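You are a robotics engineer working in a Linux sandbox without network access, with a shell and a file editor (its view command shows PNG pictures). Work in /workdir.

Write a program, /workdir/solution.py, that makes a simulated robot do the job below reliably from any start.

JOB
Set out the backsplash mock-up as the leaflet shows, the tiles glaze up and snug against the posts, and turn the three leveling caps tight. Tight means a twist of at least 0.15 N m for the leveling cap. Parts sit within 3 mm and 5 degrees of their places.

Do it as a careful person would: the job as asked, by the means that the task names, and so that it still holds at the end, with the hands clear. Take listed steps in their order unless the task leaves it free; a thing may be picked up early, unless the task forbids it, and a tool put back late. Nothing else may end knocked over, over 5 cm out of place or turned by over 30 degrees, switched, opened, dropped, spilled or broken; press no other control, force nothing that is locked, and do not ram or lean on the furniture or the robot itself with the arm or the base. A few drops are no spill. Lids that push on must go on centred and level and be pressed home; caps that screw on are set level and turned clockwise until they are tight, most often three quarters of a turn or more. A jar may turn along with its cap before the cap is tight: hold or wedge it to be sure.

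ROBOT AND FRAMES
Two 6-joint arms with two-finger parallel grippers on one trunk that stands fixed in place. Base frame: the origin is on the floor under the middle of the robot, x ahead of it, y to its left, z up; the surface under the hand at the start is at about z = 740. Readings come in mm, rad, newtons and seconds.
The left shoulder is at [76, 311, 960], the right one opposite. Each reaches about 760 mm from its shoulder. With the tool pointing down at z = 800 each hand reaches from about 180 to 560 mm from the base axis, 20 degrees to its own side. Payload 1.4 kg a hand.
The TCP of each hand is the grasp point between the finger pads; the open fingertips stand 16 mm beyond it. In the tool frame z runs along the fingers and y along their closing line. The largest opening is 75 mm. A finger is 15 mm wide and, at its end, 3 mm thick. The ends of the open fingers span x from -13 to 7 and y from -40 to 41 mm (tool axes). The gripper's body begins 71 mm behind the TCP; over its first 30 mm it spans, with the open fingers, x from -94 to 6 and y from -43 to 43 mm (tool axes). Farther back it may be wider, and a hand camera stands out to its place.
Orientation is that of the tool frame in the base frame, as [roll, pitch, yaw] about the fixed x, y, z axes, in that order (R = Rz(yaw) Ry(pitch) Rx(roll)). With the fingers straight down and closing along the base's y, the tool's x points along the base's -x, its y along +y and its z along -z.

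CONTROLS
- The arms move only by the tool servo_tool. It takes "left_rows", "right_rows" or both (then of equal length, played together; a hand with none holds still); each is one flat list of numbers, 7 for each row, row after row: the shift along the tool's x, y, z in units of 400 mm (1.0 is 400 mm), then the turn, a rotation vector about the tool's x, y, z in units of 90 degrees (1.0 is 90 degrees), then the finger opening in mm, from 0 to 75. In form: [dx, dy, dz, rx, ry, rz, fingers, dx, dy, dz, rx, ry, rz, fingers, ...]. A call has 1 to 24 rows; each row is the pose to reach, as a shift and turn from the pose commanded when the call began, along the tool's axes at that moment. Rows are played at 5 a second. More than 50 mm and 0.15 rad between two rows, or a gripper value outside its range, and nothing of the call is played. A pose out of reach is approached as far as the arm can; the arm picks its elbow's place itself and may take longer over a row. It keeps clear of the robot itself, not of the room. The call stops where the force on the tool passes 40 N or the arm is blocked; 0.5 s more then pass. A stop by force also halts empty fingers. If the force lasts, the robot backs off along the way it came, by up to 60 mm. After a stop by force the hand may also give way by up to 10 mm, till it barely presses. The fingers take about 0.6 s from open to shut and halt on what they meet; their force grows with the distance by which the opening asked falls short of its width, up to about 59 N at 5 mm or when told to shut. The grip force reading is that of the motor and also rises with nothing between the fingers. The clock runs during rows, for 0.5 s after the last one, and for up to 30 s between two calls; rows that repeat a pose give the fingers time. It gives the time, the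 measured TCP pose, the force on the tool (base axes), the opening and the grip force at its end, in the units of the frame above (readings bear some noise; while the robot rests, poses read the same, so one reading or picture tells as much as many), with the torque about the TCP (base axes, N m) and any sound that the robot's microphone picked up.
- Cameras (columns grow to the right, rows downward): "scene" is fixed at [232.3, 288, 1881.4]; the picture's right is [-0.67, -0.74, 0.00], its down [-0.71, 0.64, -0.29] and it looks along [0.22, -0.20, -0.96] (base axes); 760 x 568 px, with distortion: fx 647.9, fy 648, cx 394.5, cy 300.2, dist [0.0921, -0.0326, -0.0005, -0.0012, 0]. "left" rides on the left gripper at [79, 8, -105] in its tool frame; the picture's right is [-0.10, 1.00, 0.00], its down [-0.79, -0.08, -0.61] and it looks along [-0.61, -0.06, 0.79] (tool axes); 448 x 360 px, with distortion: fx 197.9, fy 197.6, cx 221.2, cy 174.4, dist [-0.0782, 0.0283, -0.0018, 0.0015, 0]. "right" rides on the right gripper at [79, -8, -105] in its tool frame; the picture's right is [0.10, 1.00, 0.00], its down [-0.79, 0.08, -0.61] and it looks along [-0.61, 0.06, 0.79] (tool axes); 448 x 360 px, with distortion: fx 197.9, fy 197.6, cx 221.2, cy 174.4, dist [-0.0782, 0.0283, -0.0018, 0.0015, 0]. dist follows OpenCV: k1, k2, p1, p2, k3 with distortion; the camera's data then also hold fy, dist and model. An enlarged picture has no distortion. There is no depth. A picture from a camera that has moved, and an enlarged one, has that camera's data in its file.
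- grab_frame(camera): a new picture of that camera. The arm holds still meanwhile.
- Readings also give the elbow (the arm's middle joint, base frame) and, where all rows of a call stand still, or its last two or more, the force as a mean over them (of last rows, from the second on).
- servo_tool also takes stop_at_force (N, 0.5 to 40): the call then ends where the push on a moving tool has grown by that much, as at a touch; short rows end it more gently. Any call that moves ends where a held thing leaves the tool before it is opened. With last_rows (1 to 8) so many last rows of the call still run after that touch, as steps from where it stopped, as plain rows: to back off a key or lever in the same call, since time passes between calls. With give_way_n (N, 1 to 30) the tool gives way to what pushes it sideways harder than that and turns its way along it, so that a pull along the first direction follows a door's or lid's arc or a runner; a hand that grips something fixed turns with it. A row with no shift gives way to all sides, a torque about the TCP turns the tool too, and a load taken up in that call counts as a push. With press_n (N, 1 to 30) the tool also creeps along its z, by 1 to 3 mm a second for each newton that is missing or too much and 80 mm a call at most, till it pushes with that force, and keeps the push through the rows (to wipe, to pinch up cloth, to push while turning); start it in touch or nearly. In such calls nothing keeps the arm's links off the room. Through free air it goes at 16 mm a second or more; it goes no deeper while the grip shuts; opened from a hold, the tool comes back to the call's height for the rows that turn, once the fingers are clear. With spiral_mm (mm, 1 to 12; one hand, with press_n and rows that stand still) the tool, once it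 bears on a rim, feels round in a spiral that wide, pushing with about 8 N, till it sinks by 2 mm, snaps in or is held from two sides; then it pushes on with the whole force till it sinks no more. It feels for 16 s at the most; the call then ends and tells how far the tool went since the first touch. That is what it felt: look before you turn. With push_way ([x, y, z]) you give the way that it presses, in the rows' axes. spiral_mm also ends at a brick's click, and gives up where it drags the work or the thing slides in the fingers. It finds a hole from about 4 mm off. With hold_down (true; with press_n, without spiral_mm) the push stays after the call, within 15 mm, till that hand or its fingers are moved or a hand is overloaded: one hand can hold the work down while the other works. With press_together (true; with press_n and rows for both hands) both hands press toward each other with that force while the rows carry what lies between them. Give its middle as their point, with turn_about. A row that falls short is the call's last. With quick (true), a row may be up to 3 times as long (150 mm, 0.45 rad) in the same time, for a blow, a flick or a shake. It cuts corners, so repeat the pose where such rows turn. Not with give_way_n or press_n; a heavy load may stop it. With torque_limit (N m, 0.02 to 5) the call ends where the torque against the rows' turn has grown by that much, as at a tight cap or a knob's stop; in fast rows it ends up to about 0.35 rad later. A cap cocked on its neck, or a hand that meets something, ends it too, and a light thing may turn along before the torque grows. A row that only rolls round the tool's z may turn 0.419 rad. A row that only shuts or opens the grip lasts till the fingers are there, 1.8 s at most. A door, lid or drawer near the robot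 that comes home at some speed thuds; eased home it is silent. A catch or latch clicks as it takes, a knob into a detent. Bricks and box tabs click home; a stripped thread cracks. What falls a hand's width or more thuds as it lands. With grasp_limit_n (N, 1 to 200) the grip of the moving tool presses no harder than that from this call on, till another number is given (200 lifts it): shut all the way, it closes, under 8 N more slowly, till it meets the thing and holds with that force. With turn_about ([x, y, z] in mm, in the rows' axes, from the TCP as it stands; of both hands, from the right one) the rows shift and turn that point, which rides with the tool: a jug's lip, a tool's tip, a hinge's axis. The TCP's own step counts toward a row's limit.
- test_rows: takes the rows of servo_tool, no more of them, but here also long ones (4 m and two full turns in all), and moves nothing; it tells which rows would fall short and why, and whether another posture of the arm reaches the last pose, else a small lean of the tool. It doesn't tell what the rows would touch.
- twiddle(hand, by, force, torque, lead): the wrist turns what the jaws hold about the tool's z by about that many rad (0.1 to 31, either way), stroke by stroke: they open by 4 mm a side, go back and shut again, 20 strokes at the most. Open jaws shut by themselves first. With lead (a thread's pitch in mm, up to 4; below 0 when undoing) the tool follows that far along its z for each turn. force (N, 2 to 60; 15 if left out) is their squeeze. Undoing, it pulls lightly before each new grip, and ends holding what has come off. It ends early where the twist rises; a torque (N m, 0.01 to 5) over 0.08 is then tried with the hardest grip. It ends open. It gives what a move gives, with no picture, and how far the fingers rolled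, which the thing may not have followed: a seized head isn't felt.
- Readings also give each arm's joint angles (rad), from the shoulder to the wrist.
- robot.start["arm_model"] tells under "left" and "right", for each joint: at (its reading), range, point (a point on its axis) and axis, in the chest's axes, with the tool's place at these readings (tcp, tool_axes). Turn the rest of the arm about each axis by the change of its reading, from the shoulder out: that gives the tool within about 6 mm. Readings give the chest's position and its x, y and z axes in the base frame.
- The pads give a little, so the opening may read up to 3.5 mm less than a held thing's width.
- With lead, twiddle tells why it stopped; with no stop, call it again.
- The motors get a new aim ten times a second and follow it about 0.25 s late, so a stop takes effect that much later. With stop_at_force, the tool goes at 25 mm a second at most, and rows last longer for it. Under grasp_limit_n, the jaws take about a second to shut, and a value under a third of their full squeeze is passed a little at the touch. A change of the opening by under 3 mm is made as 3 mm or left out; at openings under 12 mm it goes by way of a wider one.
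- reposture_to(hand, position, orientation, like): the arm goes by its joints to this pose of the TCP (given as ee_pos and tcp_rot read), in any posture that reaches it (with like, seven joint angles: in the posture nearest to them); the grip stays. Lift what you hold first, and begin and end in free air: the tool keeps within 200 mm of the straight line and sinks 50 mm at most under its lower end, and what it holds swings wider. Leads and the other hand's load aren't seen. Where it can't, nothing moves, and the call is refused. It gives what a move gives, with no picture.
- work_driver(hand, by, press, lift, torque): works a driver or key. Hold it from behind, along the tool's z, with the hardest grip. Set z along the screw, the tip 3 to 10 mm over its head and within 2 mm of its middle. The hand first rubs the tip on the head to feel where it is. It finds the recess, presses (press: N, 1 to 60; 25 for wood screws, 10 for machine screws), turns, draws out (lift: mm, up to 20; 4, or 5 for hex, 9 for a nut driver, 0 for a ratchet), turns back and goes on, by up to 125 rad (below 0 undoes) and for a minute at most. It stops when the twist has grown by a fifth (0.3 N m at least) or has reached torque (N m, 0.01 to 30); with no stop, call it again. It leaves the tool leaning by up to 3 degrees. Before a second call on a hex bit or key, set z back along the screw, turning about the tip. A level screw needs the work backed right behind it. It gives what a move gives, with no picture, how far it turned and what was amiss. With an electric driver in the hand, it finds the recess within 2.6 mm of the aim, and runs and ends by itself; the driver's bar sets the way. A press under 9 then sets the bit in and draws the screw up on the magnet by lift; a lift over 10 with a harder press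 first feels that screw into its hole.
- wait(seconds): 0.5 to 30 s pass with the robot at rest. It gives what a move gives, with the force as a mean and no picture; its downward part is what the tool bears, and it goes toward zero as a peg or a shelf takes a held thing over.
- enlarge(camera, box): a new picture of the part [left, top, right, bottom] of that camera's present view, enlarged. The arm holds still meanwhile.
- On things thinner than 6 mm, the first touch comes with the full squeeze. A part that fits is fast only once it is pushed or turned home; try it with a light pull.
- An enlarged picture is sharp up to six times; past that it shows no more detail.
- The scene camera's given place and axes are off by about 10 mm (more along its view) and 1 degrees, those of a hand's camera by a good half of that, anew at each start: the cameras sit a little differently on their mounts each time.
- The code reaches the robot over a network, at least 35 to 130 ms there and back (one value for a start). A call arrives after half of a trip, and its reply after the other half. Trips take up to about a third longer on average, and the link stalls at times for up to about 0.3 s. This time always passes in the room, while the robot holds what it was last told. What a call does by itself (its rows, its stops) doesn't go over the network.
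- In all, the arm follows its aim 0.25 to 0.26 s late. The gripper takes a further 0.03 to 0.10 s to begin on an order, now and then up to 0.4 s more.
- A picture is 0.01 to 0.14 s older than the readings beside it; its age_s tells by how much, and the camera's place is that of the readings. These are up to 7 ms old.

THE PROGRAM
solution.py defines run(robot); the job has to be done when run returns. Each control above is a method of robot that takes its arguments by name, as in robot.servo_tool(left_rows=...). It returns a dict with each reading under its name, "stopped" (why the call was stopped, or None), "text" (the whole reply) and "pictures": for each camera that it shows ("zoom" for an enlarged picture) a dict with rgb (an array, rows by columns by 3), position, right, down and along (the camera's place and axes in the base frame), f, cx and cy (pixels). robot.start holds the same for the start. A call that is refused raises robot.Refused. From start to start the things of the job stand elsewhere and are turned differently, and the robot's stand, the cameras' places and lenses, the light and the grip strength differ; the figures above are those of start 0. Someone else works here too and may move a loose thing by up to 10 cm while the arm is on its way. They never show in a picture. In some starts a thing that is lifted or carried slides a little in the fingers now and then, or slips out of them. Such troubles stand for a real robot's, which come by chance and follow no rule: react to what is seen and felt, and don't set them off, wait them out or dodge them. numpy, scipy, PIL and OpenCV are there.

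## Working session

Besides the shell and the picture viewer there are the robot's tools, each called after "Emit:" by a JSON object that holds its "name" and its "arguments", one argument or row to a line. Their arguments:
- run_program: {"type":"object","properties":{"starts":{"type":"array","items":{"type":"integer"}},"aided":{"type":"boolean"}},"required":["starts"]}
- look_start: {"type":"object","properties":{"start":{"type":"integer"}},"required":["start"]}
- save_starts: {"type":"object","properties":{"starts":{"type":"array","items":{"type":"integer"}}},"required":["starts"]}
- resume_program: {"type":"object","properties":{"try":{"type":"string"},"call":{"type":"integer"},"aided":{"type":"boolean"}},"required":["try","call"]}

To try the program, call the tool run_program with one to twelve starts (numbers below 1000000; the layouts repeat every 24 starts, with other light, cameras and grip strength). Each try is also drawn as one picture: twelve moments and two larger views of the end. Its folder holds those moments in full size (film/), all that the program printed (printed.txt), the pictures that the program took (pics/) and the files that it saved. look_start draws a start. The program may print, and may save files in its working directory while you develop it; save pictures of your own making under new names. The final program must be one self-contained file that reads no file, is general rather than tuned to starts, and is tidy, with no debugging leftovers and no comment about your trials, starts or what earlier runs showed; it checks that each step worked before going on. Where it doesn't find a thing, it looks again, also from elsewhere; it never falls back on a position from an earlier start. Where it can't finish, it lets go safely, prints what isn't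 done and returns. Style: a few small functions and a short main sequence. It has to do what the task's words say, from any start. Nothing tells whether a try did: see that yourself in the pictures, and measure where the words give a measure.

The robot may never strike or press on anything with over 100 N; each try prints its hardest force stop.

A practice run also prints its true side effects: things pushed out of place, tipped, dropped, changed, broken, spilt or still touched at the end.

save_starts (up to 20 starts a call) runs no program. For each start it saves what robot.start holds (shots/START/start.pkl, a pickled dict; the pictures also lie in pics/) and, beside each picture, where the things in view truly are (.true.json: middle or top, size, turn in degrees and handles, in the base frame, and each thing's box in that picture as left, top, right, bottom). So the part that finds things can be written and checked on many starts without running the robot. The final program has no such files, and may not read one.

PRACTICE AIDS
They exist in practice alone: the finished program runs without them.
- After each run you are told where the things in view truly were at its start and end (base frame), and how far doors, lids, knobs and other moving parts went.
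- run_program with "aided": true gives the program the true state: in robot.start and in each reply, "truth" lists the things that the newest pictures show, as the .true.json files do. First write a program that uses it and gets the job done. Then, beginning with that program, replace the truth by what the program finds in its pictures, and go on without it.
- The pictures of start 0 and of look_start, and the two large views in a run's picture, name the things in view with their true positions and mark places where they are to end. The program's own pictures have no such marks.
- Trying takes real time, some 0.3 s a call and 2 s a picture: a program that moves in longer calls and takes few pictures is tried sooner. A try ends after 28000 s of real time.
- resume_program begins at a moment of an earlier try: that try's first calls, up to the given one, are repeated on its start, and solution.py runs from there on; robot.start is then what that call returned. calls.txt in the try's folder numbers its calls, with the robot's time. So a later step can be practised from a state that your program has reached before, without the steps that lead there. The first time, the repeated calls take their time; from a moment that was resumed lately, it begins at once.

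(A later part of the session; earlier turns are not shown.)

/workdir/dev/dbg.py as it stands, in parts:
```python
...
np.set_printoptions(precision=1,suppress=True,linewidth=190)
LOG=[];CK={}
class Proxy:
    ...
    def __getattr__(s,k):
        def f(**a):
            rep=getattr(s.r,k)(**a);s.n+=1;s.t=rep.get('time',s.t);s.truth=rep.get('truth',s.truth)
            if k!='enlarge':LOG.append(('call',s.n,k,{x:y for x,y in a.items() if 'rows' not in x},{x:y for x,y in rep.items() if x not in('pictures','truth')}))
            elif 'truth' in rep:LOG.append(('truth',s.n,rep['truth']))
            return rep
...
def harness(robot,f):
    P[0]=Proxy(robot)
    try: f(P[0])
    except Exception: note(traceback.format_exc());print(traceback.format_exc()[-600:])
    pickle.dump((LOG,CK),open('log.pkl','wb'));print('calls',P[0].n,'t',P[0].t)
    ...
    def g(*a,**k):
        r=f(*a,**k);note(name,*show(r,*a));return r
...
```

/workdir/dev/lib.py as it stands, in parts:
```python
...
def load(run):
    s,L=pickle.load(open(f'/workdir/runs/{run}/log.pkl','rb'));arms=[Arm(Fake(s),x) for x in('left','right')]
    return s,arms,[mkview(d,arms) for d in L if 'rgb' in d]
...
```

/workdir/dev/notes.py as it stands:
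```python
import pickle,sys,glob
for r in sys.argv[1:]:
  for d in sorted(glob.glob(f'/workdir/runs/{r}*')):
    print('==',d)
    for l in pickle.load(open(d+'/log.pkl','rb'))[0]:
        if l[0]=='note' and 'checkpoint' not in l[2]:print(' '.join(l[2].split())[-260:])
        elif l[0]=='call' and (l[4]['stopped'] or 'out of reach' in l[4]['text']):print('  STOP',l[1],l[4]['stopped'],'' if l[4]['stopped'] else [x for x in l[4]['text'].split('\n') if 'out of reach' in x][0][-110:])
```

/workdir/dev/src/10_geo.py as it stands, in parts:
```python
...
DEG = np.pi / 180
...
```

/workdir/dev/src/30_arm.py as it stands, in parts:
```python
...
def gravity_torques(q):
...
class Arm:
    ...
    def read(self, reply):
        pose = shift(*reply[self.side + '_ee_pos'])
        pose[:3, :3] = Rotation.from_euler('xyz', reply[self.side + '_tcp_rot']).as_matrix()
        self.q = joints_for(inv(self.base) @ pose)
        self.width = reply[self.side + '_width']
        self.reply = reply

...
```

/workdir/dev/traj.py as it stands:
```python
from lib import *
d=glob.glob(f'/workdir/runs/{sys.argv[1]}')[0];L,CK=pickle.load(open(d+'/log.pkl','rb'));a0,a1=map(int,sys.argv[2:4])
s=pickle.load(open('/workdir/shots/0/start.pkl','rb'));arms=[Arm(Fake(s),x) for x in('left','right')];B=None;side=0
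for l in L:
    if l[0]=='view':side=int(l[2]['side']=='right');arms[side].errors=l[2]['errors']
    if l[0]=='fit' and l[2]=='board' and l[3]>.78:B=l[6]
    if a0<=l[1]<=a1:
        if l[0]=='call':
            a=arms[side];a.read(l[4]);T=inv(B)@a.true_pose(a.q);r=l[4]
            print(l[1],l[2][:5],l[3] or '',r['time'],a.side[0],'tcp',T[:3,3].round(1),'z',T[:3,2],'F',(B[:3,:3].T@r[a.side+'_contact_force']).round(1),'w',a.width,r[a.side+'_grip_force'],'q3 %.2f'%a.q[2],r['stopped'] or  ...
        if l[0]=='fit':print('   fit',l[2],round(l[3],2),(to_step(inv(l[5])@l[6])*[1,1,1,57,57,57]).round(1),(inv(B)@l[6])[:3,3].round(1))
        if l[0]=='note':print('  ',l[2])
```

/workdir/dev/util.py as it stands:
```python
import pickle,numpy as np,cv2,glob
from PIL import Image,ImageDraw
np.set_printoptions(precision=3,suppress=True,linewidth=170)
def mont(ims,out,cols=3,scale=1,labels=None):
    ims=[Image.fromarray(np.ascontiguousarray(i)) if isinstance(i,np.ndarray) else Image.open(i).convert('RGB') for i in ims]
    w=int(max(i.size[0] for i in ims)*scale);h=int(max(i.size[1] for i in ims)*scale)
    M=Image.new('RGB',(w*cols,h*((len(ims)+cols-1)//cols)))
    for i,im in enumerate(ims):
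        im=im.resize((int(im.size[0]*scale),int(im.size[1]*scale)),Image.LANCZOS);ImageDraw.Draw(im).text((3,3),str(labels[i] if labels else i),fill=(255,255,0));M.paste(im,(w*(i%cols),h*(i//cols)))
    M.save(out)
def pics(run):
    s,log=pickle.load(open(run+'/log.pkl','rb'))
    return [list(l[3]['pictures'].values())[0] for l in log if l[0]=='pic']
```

```bash
cd /workdir/dev; python3 notes.py 017
```

```text
== /workdir/runs/017_start1
[66 t118] boletetetetecrhahatrspspcacacabl
[82 t149] pick teal tile l c 0.42 lean 30 w 48.90 [ 1.3 -0.1 -0.8 -0.1 -0.2 0.1]
[98 t176] inspect teal tile [-52. 27.] [-0.8 0.4 -0.2 0.3] true-me [ 0.8 -0.2 0.2 -0.3 0. ]
[107 t193] pick teal tile l c 1.41 lean 35 w 48.90 [-2.5 -0.3 3.2 -0.5 -0.3 -0.1]
[135 t255] inspect teal tile [52. 27.] [-0. 8.9 0.2 1.4] true-me [ 0. 0.3 -0.2 0.6 0. ]
[147 t274] pick half tile r c 2.10 lean 35 w 48.90 [ 2.6 0.3 -0.1 0.2 -1.1 -0. ]
[167 t316] inspect half tile [-130. 27.] [-2.4 0.6 0.2 -0. ] true-me [ 1.2 -0.4 -0.2 0. 0. ]
[176 t334] pick half tile r c 0.27 lean 5 w 48.90 [-0.4 0.3 0.8 0.1 -0.4 0.2]
[192 t360] inspect half tile [130. 27.] [ 0.3 -0.3 0.2 -0.4] true-me [-0.1 0.5 -0.2 0.4 0. ]
[203 t384] pick cream tile l c 0.75 lean 10 w 49.40 [-1.7 -0.1 -1.4 0.3 -0.7 0.5]
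[220 t418] inspect cream tile [ 0. -27.] [ 2.6 -18.2 -0.3 -0.2] true-me [ 0.4 -0. 0.3 0.2 0. ]
~~~~^^^^^ File "solution.py", line 1276, in g r=f(*a,**k);note(name,*show(r,*a));return r File "solution.py", line 1220, in inspect raise Trouble('%s is not to be seen' % thing.slot) <run_path>.Trouble: the cream tile at (0, -27) on the board is not to be seen
== /workdir/runs/017_start3
[68 t124] boletetetetecrhahatrspspcacacabl
[86 t161] pick teal tile r c 0.00 lean 5 w 49.40 [-0.3 -0.6 0.5 -0.5 -0.4 0. ]
[102 t187] inspect teal tile [-52. 27.] [-0.1 0.4 0.4 0.2] true-me [-0.6 -0.6 -0.4 0.8 0. ]
  STOP 110 stopped in row 7 (left hand): the held thing left the tool; the commanded pose is now the measured one 
[111 t207] pick teal tile l c 2.00 lean 5 stage w 1.80 [ 2.5 0.3 19.9 -0.2 -1.6 0.5]
[121 t232] TROUBLE the teal tile is not where it was
[130 t253] examine teal tile False [328.6 0.9] vs exp [ 0. -0. -0.]
[152 t294] look_again [('teal tile', array([487., 263.]))]
[157 t308] TROUBLE the teal tile is not where it was
[163 t320] examine teal tile False [485.6 261.6] vs exp [ 0. -0. -0.]
[184 t352] look_again []
[194 t379] drag teal tile l to [548.6 253.9] got [539.8 254.8]
[200 t390] examine teal tile False [539.8 254.8] vs exp [ 0. 0. -0.]
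[222 t428] look_again []
[234 t463] drag teal tile l to [646. 118.5] got [644. 124.8]
[244 t482] pick teal tile l c 3.43 lean 45 stage w 49.00 [-2.6 0.2 0.4 0.1 -0.5 0.1]
[260 t515] pick teal tile r c 0.00 lean 5 w 49.40 [-2.6 -0.5 -0.1 0. -0.5 0.2]
[276 t541] inspect teal tile [52. 27.] [0.4 0.4 0. 0. ] true-me [-0.7 0.7 -0. -0. 0. ]
[288 t562] pick half tile r c 3.22 lean 30 w 47.10 [ 2. -0.4 3.3 0.3 -0.3 0.4]
[303 t589] inspect half tile [-130. 27.] [-0.7 0.8 -0. 1. ] true-me [-0.1 -0.6 0. 0. 0. ]
[303 t589] TROUBLE the half tile is out of reach
[303 t589] TROUBLE the half tile is out of reach
[303 t589] TROUBLE the half tile is out of reach
eld.corners), axis=1).max() < 4: ~~~~~~~~~~~~~~~~~~^^^^^^^^^^^ File "solution.py", line 856, in measure_held arm.held.pose = arm.pose @ arm.grasp ^^^^^^^^^^^^^ AttributeError: 'NoneType' object has no attribute 'pose' and no __dict__ for setting new attributes
== /workdir/runs/017_start7
[69 t125] boletetetetecrhahatrspspcacacabl
[85 t155] pick teal tile l c 0.65 lean 40 w 49.00 [0.2 0.1 1.1 0.4 0.4 0. ]
[104 t194] inspect teal tile [-52. 27.] [ 0.2 -0.3 0.2 -0. ] true-me [-0.4 1.2 -0.2 0. 0. ]
[112 t208] pick teal tile r c 0.25 lean 5 w 49.20 [-1.1 -0. 1.6 -0.3 -0.5 0.1]
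[128 t238] inspect teal tile [52. 27.] [-0.1 -0.2 0.2 -0.1] true-me [ 0.1 0.9 -0.2 0.1 0. ]
[140 t258] pick half tile r c 1.11 lean 35 w 48.80 [ 0.2 -0.1 0.6 -0.2 -0.5 -0.1]
[159 t296] inspect half tile [-130. 27.] [-1. -0.1 0.2 0.5] true-me [ 1.4 0.4 -0.2 0.5 0. ]
[171 t326] drag half tile r to [ 615. -441.8] got [ 608.3 -439. ]
[177 t340] examine half tile False [ 608.3 -439. ] vs exp [ 0. 0. -0.]
[199 t378] look_again [('half tile', array([ 735., -409.]))]
[210 t407] drag half tile r to [ 621. -440.4] got [ 612.5 -437.6]
[216 t421] examine half tile False [ 612.5 -437.6] vs exp [0. 0. 0.]
[238 t456] look_again [('half tile', array([ 733., -410.]))]
[249 t485] drag half tile r to [ 620.4 -441.5] got [ 611.7 -439.8]
[255 t499] examine half tile False [ 611.7 -439.8] vs exp [ 0. -0. 0.]
[278 t542] look_again [('half tile', array([ 732., -414.]))]
[290 t573] drag half tile r to [ 618.9 -442.3] got [ 610.4 -440.4]
[296 t588] examine half tile False [ 610.4 -440.4] vs exp [ 0. 0. -0.]
[318 t626] look_again [('half tile', array([ 732., -412.]))]
[329 t654] drag half tile r to [ 619.1 -442.8] got [ 610.8 -441.4]
[335 t668] examine half tile False [ 610.8 -441.4] vs exp [ 0. 0. -0.]
[357 t703] look_again [('half tile', array([ 730., -411.]))]
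[367 t730] drag half tile r to [ 619. -440.9] got [ 611.6 -438.5]
[373 t744] examine half tile False [ 611.6 -438.5] vs exp [ 0. -0. 0.]
[396 t788] look_again [('half tile', array([ 729., -414.]))]
[408 t819] drag half tile r to [ 617.5 -443.2] got [ 609.8 -441.2]
[414 t833] examine half tile False [ 609.8 -441.2] vs exp [0. 0. 0.]
[436 t872] look_again [('half tile', array([ 729., -411.]))]
[447 t901] drag half tile r to [ 617.7 -442.9] got [ 610.4 -441.5]
[453 t914] examine half tile False [ 610.4 -441.5] vs exp [0. 0. 0.]
[475 t949] look_again [('half tile', array([ 728., -411.]))]
[486 t978] drag half tile r to [ 616.7 -443.1] got [ 608.6 -442.8]
[492 t992] examine half tile False [ 608.6 -442.8] vs exp [ 0. -0. 0.]
[515 t1035] look_again [('half tile', array([ 729., -416.]))]
[526 t1065] drag half tile r to [ 616.2 -444.4] got [ 609. -443.2]
[526 t1065] TROUBLE no half tile could be taken
[532 t1079] examine half tile False [ 609. -443.2] vs exp [0. 0. 0.]
[554 t1118] look_again [('half tile', array([ 727., -413.]))]
[565 t1145] drag half tile r to [ 614.2 -444.2] got [ 605.1 -442.5]
[571 t1158] examine half tile False [ 605.1 -442.5] vs exp [ 0. -0. -0.]
[593 t1192] look_again [('half tile', array([ 727., -414.]))]
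[604 t1220] drag half tile r to [ 614.3 -445. ] got [ 606. -443.5]
[610 t1232] examine half tile False [ 606. -443.5] vs exp [ 0. 0. -0.]
[633 t1275] look_again [('half tile', array([ 728., -414.]))]
[645 t1305] drag half tile r to [ 614.6 -444.9] got [ 606.4 -443. ]
[651 t1318] examine half tile False [ 606.4 -443. ] vs exp [ 0. 0. -0.]
[673 t1356] look_again [('half tile', array([ 726., -413.]))]
[684 t1384] drag half tile r to [ 614.7 -445. ] got [ 607.1 -442. ]
[690 t1397] examine half tile False [ 607.1 -442. ] vs exp [-0. 0. -0.]
[712 t1431] look_again [('half tile', array([ 725., -414.]))]
[723 t1459] drag half tile r to [ 614.9 -445.3] got [ 607.8 -443.5]
[729 t1472] examine half tile False [ 607.8 -443.5] vs exp [ 0. 0. -0.]
[752 t1516] look_again [('half tile', array([ 726., -415.]))]
[763 t1543] drag half tile r to [ 614.4 -445.1] got [ 607. -442.6]
[769 t1556] examine half tile False [ 607. -442.6] vs exp [0. 0. 0.]
[791 t1594] look_again [('half tile', array([ 725., -414.]))]
[802 t1621] drag half tile r to [ 614.4 -445.1] got [ 608.4 -442.4]
[808 t1634] examine half tile False [ 608.4 -442.4] vs exp [ 0. -0. 0.]
[830 t1669] look_again [('half tile', array([ 725., -414.]))]
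[840 t1695] drag half tile r to [ 614.2 -445.5] got [ 606.9 -442.9]
[846 t1708] examine half tile False [ 606.9 -442.9] vs exp [ 0. 0. -0.]
[869 t1751] look_again [('half tile', array([ 727., -414.]))]
[880 t1780] drag half tile r to [ 614.5 -445.4] got [ 606.6 -443.3]
[886 t1793] examine half tile False [ 606.6 -443.3] vs exp [0. 0. 0.]
[908 t1831] look_again [('half tile', array([ 726., -413.]))]
[918 t1857] drag half tile r to [ 614.8 -444.9] got [ 607.2 -441.5]
[918 t1857] TROUBLE no half tile could be taken
[924 t1870] examine half tile False [ 607.2 -441.5] vs exp [ 0. 0. -0.]
[946 t1905] look_again [('half tile', array([ 726., -413.]))]
[957 t1932] drag half tile r to [ 615. -444.4] got [ 605.3 -442. ]
[963 t1945] examine half tile False [ 605.3 -442. ] vs exp [ 0. -0. -0.]
[986 t1989] look_again [('half tile', array([ 726., -416.]))]
[997 t2018] drag half tile r to [ 614.1 -444.7] got [ 605.7 -441.1]
[1003 t2031] examine half tile False [ 605.7 -441.1] vs exp [0. 0. 0.]
[1025 t2070] look_again [('half tile', array([ 726., -414.]))]
[1035 t2096] drag half tile r to [ 614.7 -445.5] got [ 606.5 -442.9]
[1041 t2109] examine half tile False [ 606.5 -442.9] vs exp [ 0. -0. -0.]
[1063 t2143] look_again [('half tile', array([ 726., -413.]))]
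  STOP 1072 stopped in row 8 (right hand): the force on the tool passed its limit at 40 N (the readings are from after the stop); the commanded pose is now the measured one 
[1074 t2167] drag half tile r to [ 615. -445.1] got [ 694. -429.1]
[1076 t2170] examine half tile False [ 694. -429.1] vs exp [ 0. 0. -0.]
[1099 t2214] look_again [('half tile', array([ 726., -415.]))]
[1111 t2243] drag half tile r to [ 614.6 -445.6] got [ 603.3 -441.3]
[1117 t2256] examine half tile False [ 603.3 -441.3] vs exp [ 0. 0. -0.]
[1139 t2294] look_again [('half tile', array([ 723., -414.]))]
[1141 t2300] examine half tile True [ 730.5 -412. ] vs exp [ 3.8 -6.3 90.2]
[1150 t2322] drag half tile r to [ 615.3 -445.4] got [ 604.9 -441.7]
[1156 t2335] examine half tile False [ 604.9 -441.7] vs exp [ 0. 0. -0.]
[1178 t2369] look_again [('half tile', array([ 726., -413.]))]
[1189 t2397] drag half tile r to [ 595.3 -452.6] got [ 586. -447.5]
[1195 t2410] examine half tile False [ 586. -447.5] vs exp [ 0. 0. -0.]
[1218 t2453] look_again [('half tile', array([ 726., -417.]))]
  STOP 1228 stopped in row 7 (right hand): the force on the tool passed its limit at 40 N (the readings are from after the stop); the commanded pose is now the measured one 
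[1230 t2479] drag half tile r to [ 614.6 -445.6] got [ 695.5 -427.4]
[1232 t2482] examine half tile False [ 695.5 -427.4] vs exp [-0. 0. 0.]
[1254 t2522] look_again [('half tile', array([ 724., -412.]))]
[1256 t2527] examine half tile True [ 730.3 -412.8] vs exp [ 0.5 -6.3 90.1]
[1265 t2550] drag half tile r to [ 595.8 -451.7] got [ 584.5 -448.2]
[1271 t2563] examine half tile False [ 584.5 -448.2] vs exp [0. 0. 0.]
[1293 t2597] look_again [('half tile', array([ 725., -413.]))]
[1304 t2626] drag half tile r to [ 595.6 -452. ] got [ 586.4 -447.4]
[1304 t2626] TROUBLE no half tile could be taken
eld.corners), axis=1).max() < 4: ~~~~~~~~~~~~~~~~~~^^^^^^^^^^^ File "solution.py", line 856, in measure_held arm.held.pose = arm.pose @ arm.grasp ^^^^^^^^^^^^^ AttributeError: 'NoneType' object has no attribute 'pose' and no __dict__ for setting new attributes
== /workdir/runs/017_start9
[64 t119] boletetetetecrhahatrspspcacacabl
[74 t141] TROUBLE the teal tile is not where it was
[80 t154] examine teal tile False [372.6 159.7] vs exp [-0. 0. -0.]
[102 t192] look_again [('teal tile', array([327., 81.]))]
[113 t218] pick teal tile l c 2.58 lean 30 w 48.80 [ 0.4 -0.4 2.6 -0.6 0.1 -0. ]
[130 t252] inspect teal tile [-52. 27.] [-0.5 1.1 0.1 0.7] true-me [ 1. 0.2 -0.1 -0.7 0. ]
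[138 t266] pick teal tile l c 3.37 lean 5 stage w 49.20 [-2.4 -0.1 -1.8 -0.2 -0.9 -0.2]
[154 t302] TROUBLE the teal tile is not in the fingers
h, plan) ~~~~^^^^^^^^^^^^^ File "solution.py", line 1276, in g r=f(*a,**k);note(name,*show(r,*a));return r File "solution.py", line 1103, in pick raise Trouble('the %s is not in the fingers' % thing.kind) <run_path>.Trouble: the teal tile is not in the fingers
```

```bash
cd /workdir/dev; python3 - <<'E'
p='dbg.py';s=open(p).read()
s=s.replace("            rep=getattr(s.r,k)(**a);","            if s.t>LIMIT[0]:raise SystemError('time limit')\n            rep=getattr(s.r,k)(**a);").replace("LOG=[];CK={}","LOG=[];CK={};LIMIT=[1800]")
s=s.replace("print(traceback.format_exc()[-600:])","print(traceback.format_exc()[-120:])")
open(p,'w').write(s)
p='traj.py';s=open(p).read()
s=s.replace("""'z',T[:3,2],""","""'z',T[:3,2],'e',((A[l[1]][3]-A[l[1]][4])/DEG).round(1) if l[1] in A else '',""").replace("for l in L:\n","A={l[1]:l for l in L if l[0]=='aim'}\nfor l in L:\n    if l[0]=='call' and l[1] in A:side=int(A[l[1]][2]=='right')\n",1)
s=s.replace("print(l[1],l[2][:5],l[3] or '',r['time'],","print(l[1],l[3] or '',round(r['time']),").replace("a.width,r[a.side+'_grip_force'],","a.width,").replace("r['stopped'] or '')","(r['stopped'] or '')[:70])")
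s=s.replace("if l[0]=='note':print('  ',l[2])","if l[0]=='note':print('  ',l[2][:150])")
open(p,'w').write(s)
E
python3 traj.py 017_start7 162 171 | sed 's/  */ /g';echo;  python3 traj.py 017_start1 108 135 | sed 's/  */ /g'; echo; python3 traj.py 017_start1 207 230 | sed 's/  */ /g' | grep -v 'fit cream tile 0.[0-6]'
```

```text
162 308 l tcp [-581.7 -244. 258.5] z [-0.16 0.2 -0.97] e F [ 1.3 -0.8 -0.9] w 74.9 q3 0.25 
163 309 r tcp [327.9 244.7 47. ] z [ 0.17 0.86 -0.49] e [ 0. 0.3 -0.5 0.9 -0.3 -0.6] F [-1.3 -4.5 0.7] w 0.0 q3 -0.43 
 fit half tile 0.97 [-0.4 3.8 -0.5 0.4 -0.4 -1.1] [329.7 255.4 -24. ]
165 312 r tcp [330.2 246. 5.2] z [ 0.18 0.84 -0.5 ] e [-0.1 -0.1 0.7 -0.2 -0.2 -0.5] F [0.4 0.1 0.1] w 0.0 q3 -0.49 
166 313 r tcp [333.1 242.6 0.5] z [ 0.19 0.84 -0.51] e [-0.1 -0.1 -0. 0.1 -0. -0.3] F [ 1.1 0.5 -1.8] w 0.0 q3 -0.47 
167 315 r tcp [331.6 242.5 -2.4] z [ 0.19 0.84 -0.51] e [-0.2 0.9 0.4 1.5 -0.2 -0.5] F [ 1.5 7.4 -2.3] w 0.0 q3 -0.48 
168 317 r tcp [333.2 241.4 -5.8] z [ 0.19 0.83 -0.52] e [-0. 2.2 1.9 5.3 -0.8 -0.9] F [0.1 0.8 4.9] w 0.0 q3 -0.49 
169 322 r tcp [357.6 100. -14.8] z [ 0.18 0.82 -0.54] e [-0.7 1.7 1.7 6.4 -1.6 -1.1] F [-0.8 1. 4.2] w 0.0 q3 0.31 
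170 325 r tcp [354.4 102.1 -12.1] z [ 0.18 0.83 -0.54] e [-0.3 0.2 -0. 0.3 -0.3 -0.3] F [-0.8 -3.1 1.8] w 0.0 q3 0.31 
171 326 r tcp [355.9 101.8 9.3] z [ 0.18 0.82 -0.54] e [-0.3 -0.4 0.1 0.8 0.1 -0.3] F [ 0.4 -0.7 0.2] w 0.0 q3 0.32 
 [171 t326] drag half tile r to [ 615. -441.8] got [ 608.3 -439. ]

108 199 l tcp [-115.6 37.7 93.7] z [ 0.26 0.21 -0.94] e F [-3.2 -8.5 -1.2] w 48.9 q3 -0.42 
109 203 l tcp [30.5 33.8 43.1] z [ 0.56 0.03 -0.83] e [-0.1 -0. -0.1 -0.6 -0.5 -0. ] F [-5.1 -6.4 -1. ] w 48.9 q3 -0.74 
 fit teal tile 0.67 [ 0.1 -0.1 -0.1 -0. -0.2 -0. ] [54.9 35.9 22.1]
 fit teal tile 0.81 [-3.9 -0.4 -3. -0.2 -5. 0.2] [50.8 35.3 19.2]
 fit board 0.83 [ 0.3 -0.1 -0.1 0. -0. -0. ] [0. 0. 0.]
111 205 l tcp [36.9 37.1 31.3] z [ 0.49 0.02 -0.87] e [-0.2 -0.8 1.9 -1.5 -0.3 -0.1] F [ -6.9 -10.6 -1. ] w 48.9 q3 -1.05 
112 {'seconds': 1.2} 207 l tcp [38.2 36.8 32.6] z [ 0.49 0.03 -0.87] e F [-3.6 -4.7 -1. ] w 48.9 q3 -1.06 
113 208 l tcp [38.5 35.1 27.1] z [ 0.49 0.03 -0.87] e [ 0. 0. -0.8 0.6 -0.3 0.1] F [-0.5 0.1 -1.2] w 48.9 q3 -1.00 
114 {'seconds': 1.2} 210 l tcp [38.6 35.1 27.3] z [ 0.49 0.03 -0.87] e F [ 0.3 1.1 -1.8] w 48.9 q3 -1.00 
115 212 l tcp [38. 36. 30.5] z [ 0.49 0.02 -0.87] e [-0.1 -0. -0. -0.2 -0.1 0. ] F [-2.3 -4.6 -0.5] w 48.9 q3 -1.02 
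116 {'seconds': 1.2} 213 l tcp [38.8 35.2 30.6] z [ 0.49 0.02 -0.87] e F [-0.4 -0.6 -1. ] w 48.9 q3 -1.02 
117 215 l tcp [38.1 34.6 27.6] z [ 0.49 0.02 -0.87] e [-0.1 0.2 -1.1 0.6 -0. -0. ] F [ 4.2 6.9 -2.1] w 48.9 q3 -1.00 
118 {'seconds': 1.2} 216 l tcp [38. 34.5 27.3] z [ 0.49 0.02 -0.87] e F [ 3.2 4.4 -0.7] w 48.9 q3 -0.99 
119 218 l tcp [42.3 37.2 27.5] z [ 0.5 0.03 -0.87] e [-0.1 0.3 0.9 -0.9 -0.4 0.4] F [-4.7 -6. 0.3] w 48.9 q3 -1.03 
120 {'seconds': 1.2} 220 l tcp [42.4 37.2 27.5] z [ 0.5 0.03 -0.87] e F [-5. -5.4 -0.6] w 48.9 q3 -1.03 
121 225 l tcp [31.3 33.5 27.8] z [ 0.5 0.03 -0.87] e F [-4.2 -4.6 -0.6] w 48.9 q3 -0.83 
122 227 l tcp [30.4 34.6 30.1] z [ 0.5 0.02 -0.87] e [-0.3 0. 1. 0.6 -1.1 0.1] F [ -9.5 -10.8 -0.1] w 48.9 q3 -0.85 
123 {'seconds': 1.2} 228 l tcp [30.4 34.6 30.9] z [ 0.49 0.02 -0.87] e F [-5.1 -5.3 -1.4] w 48.9 q3 -0.86 
124 231 l tcp [29.9 31.3 25.7] z [ 0.49 0.01 -0.87] e [-1. 0.5 0.9 4.4 -2.8 -0.1] F [-6.4 -6.5 -0.9] w 48.9 q3 -0.84 
125 {'seconds': 1.2} 233 l tcp [30. 31.4 26. ] z [ 0.49 0.01 -0.87] e F [-3.9 -2.6 -1.9] w 48.9 q3 -0.84 
126 234 l tcp [29.1 34.5 27.9] z [ 0.49 0.02 -0.87] e [-0.2 -0.1 0.5 -0.1 -0.3 0. ] F [-2.8 -4.6 -0.3] w 48.9 q3 -0.85 
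127 235 l tcp [28.9 34.3 28.1] z [ 0.49 0.02 -0.87] e [-0.2 -0.1 0.7 -0.3 -0.2 -0. ] F [-2.8 -3.9 -0.7] w 59.9 q3 -0.85 
128 238 l tcp [29.3 36.9 61.3] z [ 0.5 0.03 -0.87] e [-0.1 -0.2 0.8 -0.2 0. -0. ] F [4. 6.9 0.2] w 59.9 q3 -0.96 
129 {'seconds': 1.2} 239 l tcp [29.9 36.2 61.1] z [ 0.5 0.03 -0.87] e F [2.6 3.2 0.2] w 59.9 q3 -0.95 
130 245 l tcp [-419.9 -12.6 229.9] z [ 0.11 0.32 -0.94] e F [-0.6 3.7 2.1] w 59.9 q3 -0.27 
131 248 l tcp [-514.6 -264.1 262.9] z [-0.17 0.18 -0.97] e [-0.2 0.4 -0.8 0.6 0.7 0.1] F [ 1.8 -0.1 -1. ] w 59.9 q3 0.24 
132 {'seconds': 1.2} 250 l tcp [-514.6 -264.1 262.8] z [-0.17 0.18 -0.97] e F [ 1.9 -1. -1.2] w 59.9 q3 0.24 
133 255 r tcp [35.7 37.9 65.6] z [-0.12 0.25 -0.96] e [-0.3 0. -0.6 0.7 0.3 -0.5] F [-1.1 -0.1 0. ] w 75.1 q3 -0.48 
 fit board 0.95 [ 0.4 0.2 0.5 -0.1 0.2 0. ] [0. 0. 0.]
 fit teal tile 0.43 [ 3.5 1.6 0. 0. 0. -2.5] [51.8 33.9 0. ]
 fit teal tile 0.28 [-0.3 -1. -0. -0. -0. 0.5] [44. 31.2 -0. ]
 fit teal tile 0.95 [ 3.7 -0.5 0.2 0. 0. 0.4] [52. 35.7 0.2]
 [135 t255] inspect teal tile [52. 27.] [-0. 8.9 0.2 1.4] true-me [ 0. 0.3 -0.2 0.6 0. ]
 [135 t255] checkpoint 1

207 394 l tcp [-35.2 -47.1 22.3] z [ 0.16 0. -0.99] e [-0. -0. -0. -0.2 -0.2 0.1] F [ 4.6 3.9 -1.6] w 49.4 q3 -0.37 
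208 396 l tcp [-34.1 -46.9 23.1] z [ 0.16 0. -0.99] e [-0.1 0. 0.1 -0.3 0. -0.2] F [ 2.9 2.1 -1.2] w 49.4 q3 -0.38 
209 397 l tcp [-33.3 -47.7 18.2] z [ 0.16 0. -0.99] e [ 0. 0.1 -0.1 -0.1 -0.1 0. ] F [-3.6 -3.7 -1.2] w 49.4 q3 -0.37 
210 399 l tcp [-31.8 -45.2 17.4] z [ 0.16 0.01 -0.99] e [ 0. -0.3 0.7 -0.2 -0.1 0.1] F [-2. -2.8 0.5] w 49.4 q3 -0.38 
211 400 l tcp [-31.2 -45.7 17.4] z [ 0.17 0.01 -0.99] e [ 0.1 0.1 0.6 0. 0.1 -0.2] F [-0.1 0.4 0.7] w 49.4 q3 -0.37 
212 402 l tcp [-31.2 -45.6 17.6] z [ 0.17 0.01 -0.99] e [ 0. 0.1 -0.1 0.1 -0.1 0. ] F [-2.1 -2.1 -0.6] w 49.4 q3 -0.37 
213 402 l tcp [-31.5 -45.3 17.7] z [ 0.17 0.01 -0.99] e [-0.1 0. 0. -0. 0. 0. ] F [-0.1 -0.8 -1. ] w 60.2 q3 -0.37 
214 405 l tcp [-29.7 -42.9 47.9] z [ 0.17 0.01 -0.99] e [ 0.1 -0.4 0.7 -0. -0.2 -0. ] F [1.1 2.9 0.3] w 60.2 q3 -0.43 
215 410 l tcp [-510.1 -210.7 252.9] z [-0.12 0.21 -0.97] e F [0.5 1.9 0.9] w 60.2 q3 0.17 
216 412 l tcp [-515.4 -264.5 261.5] z [-0.17 0.18 -0.97] e [-0.2 0.3 -0.6 0.5 0.7 -0.1] F [ 0.7 -0.2 0.8] w 60.2 q3 0.24 
217 417 l tcp [-515.4 -264.5 261.4] z [-0.17 0.18 -0.97] e F [-1. -0.6 0.6] w 60.2 q3 0.24 
218 418 r tcp [-14.4 -33.4 62.5] z [-0.08 0.12 -0.99] e [ 0. 0.2 -0.9 0.9 0. -0.1] F [-4.4 5.7 -0.1] w 75.1 q3 -0.47 
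 fit board 0.9 [-0.2 -0.4 0.7 -0.1 0.2 -0.1] [0. 0. 0.]
 fit cream tile 0.97 [ 0.3 0.9 -0.3 -0. -0. 0. ] [ 2.6 -45. -0.3]
 [220 t418] inspect cream tile [ 0. -27.] [ 2.6 -18.2 -0.3 -0.2] true-me [ 0.4 -0. 0.3 0.2 0. ]
221 424 r tcp [ 442.4 -267.8 261.8] z [ 0.18 0.18 -0.97] e F [1.5 3.3 1.9] w 75.1 q3 0.24 
222 424 r tcp [ 442.3 -267.6 261. ] z [ 0.18 0.18 -0.97] e [ 0.5 0.2 -0.5 0.4 -0.5 0.6] F [-1. -1.9 -0.2] w 75.1 q3 0.24 
223 430 r tcp [ 442.5 -267.5 261.2] z [ 0.18 0.18 -0.97] e F [-1.6 -1. -1.1] w 75.1 q3 0.24 
224 431 l tcp [ 6.4 -80.5 63.9] z [ 0.13 0.13 -0.98] e [ 0.1 0.2 0.7 -0.3 -0.2 -0.1] F [ 3.8 3.8 -0.5] w 0.0 q3 -0.35 
 fit board 0.96 [-0.1 -0.7 -0.4 -0.1 -0.1 0.1] [ 0. -0. 0.]
226 434 l tcp [ 5. -79.8 23. ] z [ 0.13 0.14 -0.98] e [-0.1 0.4 0. 0.3 -0.3 0.1] F [-2.7 -2.5 0.1] w 0.0 q3 -0.27 
227 435 l tcp [ 4.5 -81.9 21.3] z [ 0.13 0.13 -0.98] e [-0. 0.2 -0. -0. -0. -0.3] F [ 0.9 1.6 -0.7] w 0.0 q3 -0.27 
228 438 l tcp [ 5.9 -54.9 24.6] z [ 0.14 0.13 -0.98] e [ 0.4 1.4 -0.6 0.3 0.1 0.1] F [-4.8 -5.5 1.5] w 0.0 q3 -0.40 
229 440 l tcp [ 4.7 -38.3 25.6] z [ 0.14 0.19 -0.97] e [ 0.1 0.1 -0.2 -0.2 -0.1 0.3] F [-3.6 -3.5 -1.4] w 0.0 q3 -0.41 
230 441 l tcp [ 5.2 -38.3 25.7] z [ 0.14 0.19 -0.97] e [ 0.1 0. 0. 0.1 -0.1 -0. ] F [-3.4 -2.7 -1.4] w 0.0 q3 -0.41 
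```

```bash
cd /workdir/dev; cat > t22.py <<'E'
from lib import *
for d in sorted(glob.glob(f'/workdir/runs/{sys.argv[1]}*')):
    L=pickle.load(open(d+'/log.pkl','rb'))[0];T={l[1]:l[4]['time'] for l in L if l[0]=='call'}
    for side in('left','right'):
        A=[l for l in L if l[0]=='aim' and l[2]==side and l[1]<330]
        e=np.array([(l[3]-l[4])/DEG for l in A])[1:];s=np.array([l[5] for l in A])[1:];q=np.array([l[4] for l in A]);dq=np.diff(q,axis=0)/DEG;q=q[1:]
        ok=np.abs(e).max(1)<1.9;g=np.abs(gravity_torques(q));out=''
        big=np.abs(dq).max(1)>8
        for name,m in(('big',big),('small',~big)):
            out+=f'\n   {name} '
            for j in range(6):
                k=ok&m&(np.abs(s[:,j])==1)&(np.abs(dq[:,j])>.3);x=(e*s)[k,j];out+=f'{x.mean():+.2f}±{x.std():.2f} ' if k.sum()>2 else '    -      '
                if j in(1,2) and k.sum()>5:out+=f'(b{e[k,j].mean():+.2f} g{np.corrcoef(g[k,j],x)[0,1]:+.1f}) '
        print(d[-7:],side,out)
E
python3 t22.py 017
```

```text
_start1 left 
   big -0.03±0.17 -0.04±0.31 (b+0.01 g+0.3) -0.23±0.48 (b+0.01 g-0.3) +0.04±0.43 +0.01±0.40 -0.17±0.15 
   small +0.18±0.13 +0.11±0.41 (b-0.03 g+0.2) -0.10±0.39 (b+0.02 g+0.0) +0.02±0.35 +0.02±0.21 -0.11±0.15 
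_start1 right 
   big -0.04±0.14 +0.05±0.31 (b+0.00 g+0.3) -0.13±0.42 (b-0.15 g+0.2) -0.13±0.34 -0.02±0.26 -0.09±0.20 
   small     -      +0.10±0.28 (b-0.09 g-0.3) -0.17±0.31 (b+0.00 g-0.0) -0.07±0.38     -      -0.01±0.08 
_start3 left 
   big +0.02±0.12 +0.05±0.34 (b+0.01 g+0.7) -0.08±0.31 (b-0.13 g+0.3) -0.09±0.23 -0.05±0.20 -0.04±0.14 
   small     -      +0.21±0.30 (b-0.01 g-0.1) -0.18±0.24 (b-0.15 g+0.0) +0.06±0.28 -0.11±0.28 -0.09±0.11 
_start3 right 
   big -0.11±0.29 +0.00±0.39 (b+0.18 g+0.8) +0.07±0.52 (b-0.32 g+0.1) +0.04±0.33 +0.05±0.21 -0.06±0.26 
   small +0.25±0.14 +0.17±0.43 (b+0.12 g+0.4) -0.08±0.46 (b-0.25 g-0.2) +0.06±0.27 +0.01±0.50 -0.02±0.10 
_start7 left 
   big +0.02±0.27 -0.03±0.35 (b+0.03 g+0.3) -0.07±0.70 (b-0.38 g-0.0) +0.07±0.68 +0.05±0.54 -0.08±0.27 
   small     -      +0.06±0.31 (b-0.11 g+0.3) -0.02±0.33 (b+0.08 g+0.5) +0.47±0.42     -      -0.02±0.24 
_start7 right 
   big -0.00±0.16 +0.02±0.36 (b+0.07 g+0.6) -0.19±0.55 (b-0.21 g-0.1) +0.08±0.38 +0.02±0.24 -0.02±0.22 
   small +0.06±0.03 +0.29±0.33 (b-0.00 g+0.0) -0.17±0.36 (b+0.02 g-0.4) +0.09±0.45 -0.16±0.23 +0.21±0.09 
_start9 left 
   big -0.01±0.16 +0.06±0.33 (b-0.13 g+0.1) -0.16±0.40 (b-0.05 g-0.1) -0.09±0.42 -0.01±0.23 -0.05±0.21 
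   small     -      -0.01±0.65 (b-0.33 g+0.6) -0.09±0.29 (b-0.11 g+0.0) +0.36±0.65     -      -0.07±0.02 
_start9 right 
   big -0.05±0.14 +0.03±0.43 (b-0.06 g+0.2) -0.05±0.55 (b-0.03 g+0.2) -0.04±0.33 +0.12±0.16 -0.03±0.23 
   small     -      +0.10±0.04     -      +0.34±0.15     -          -      
```

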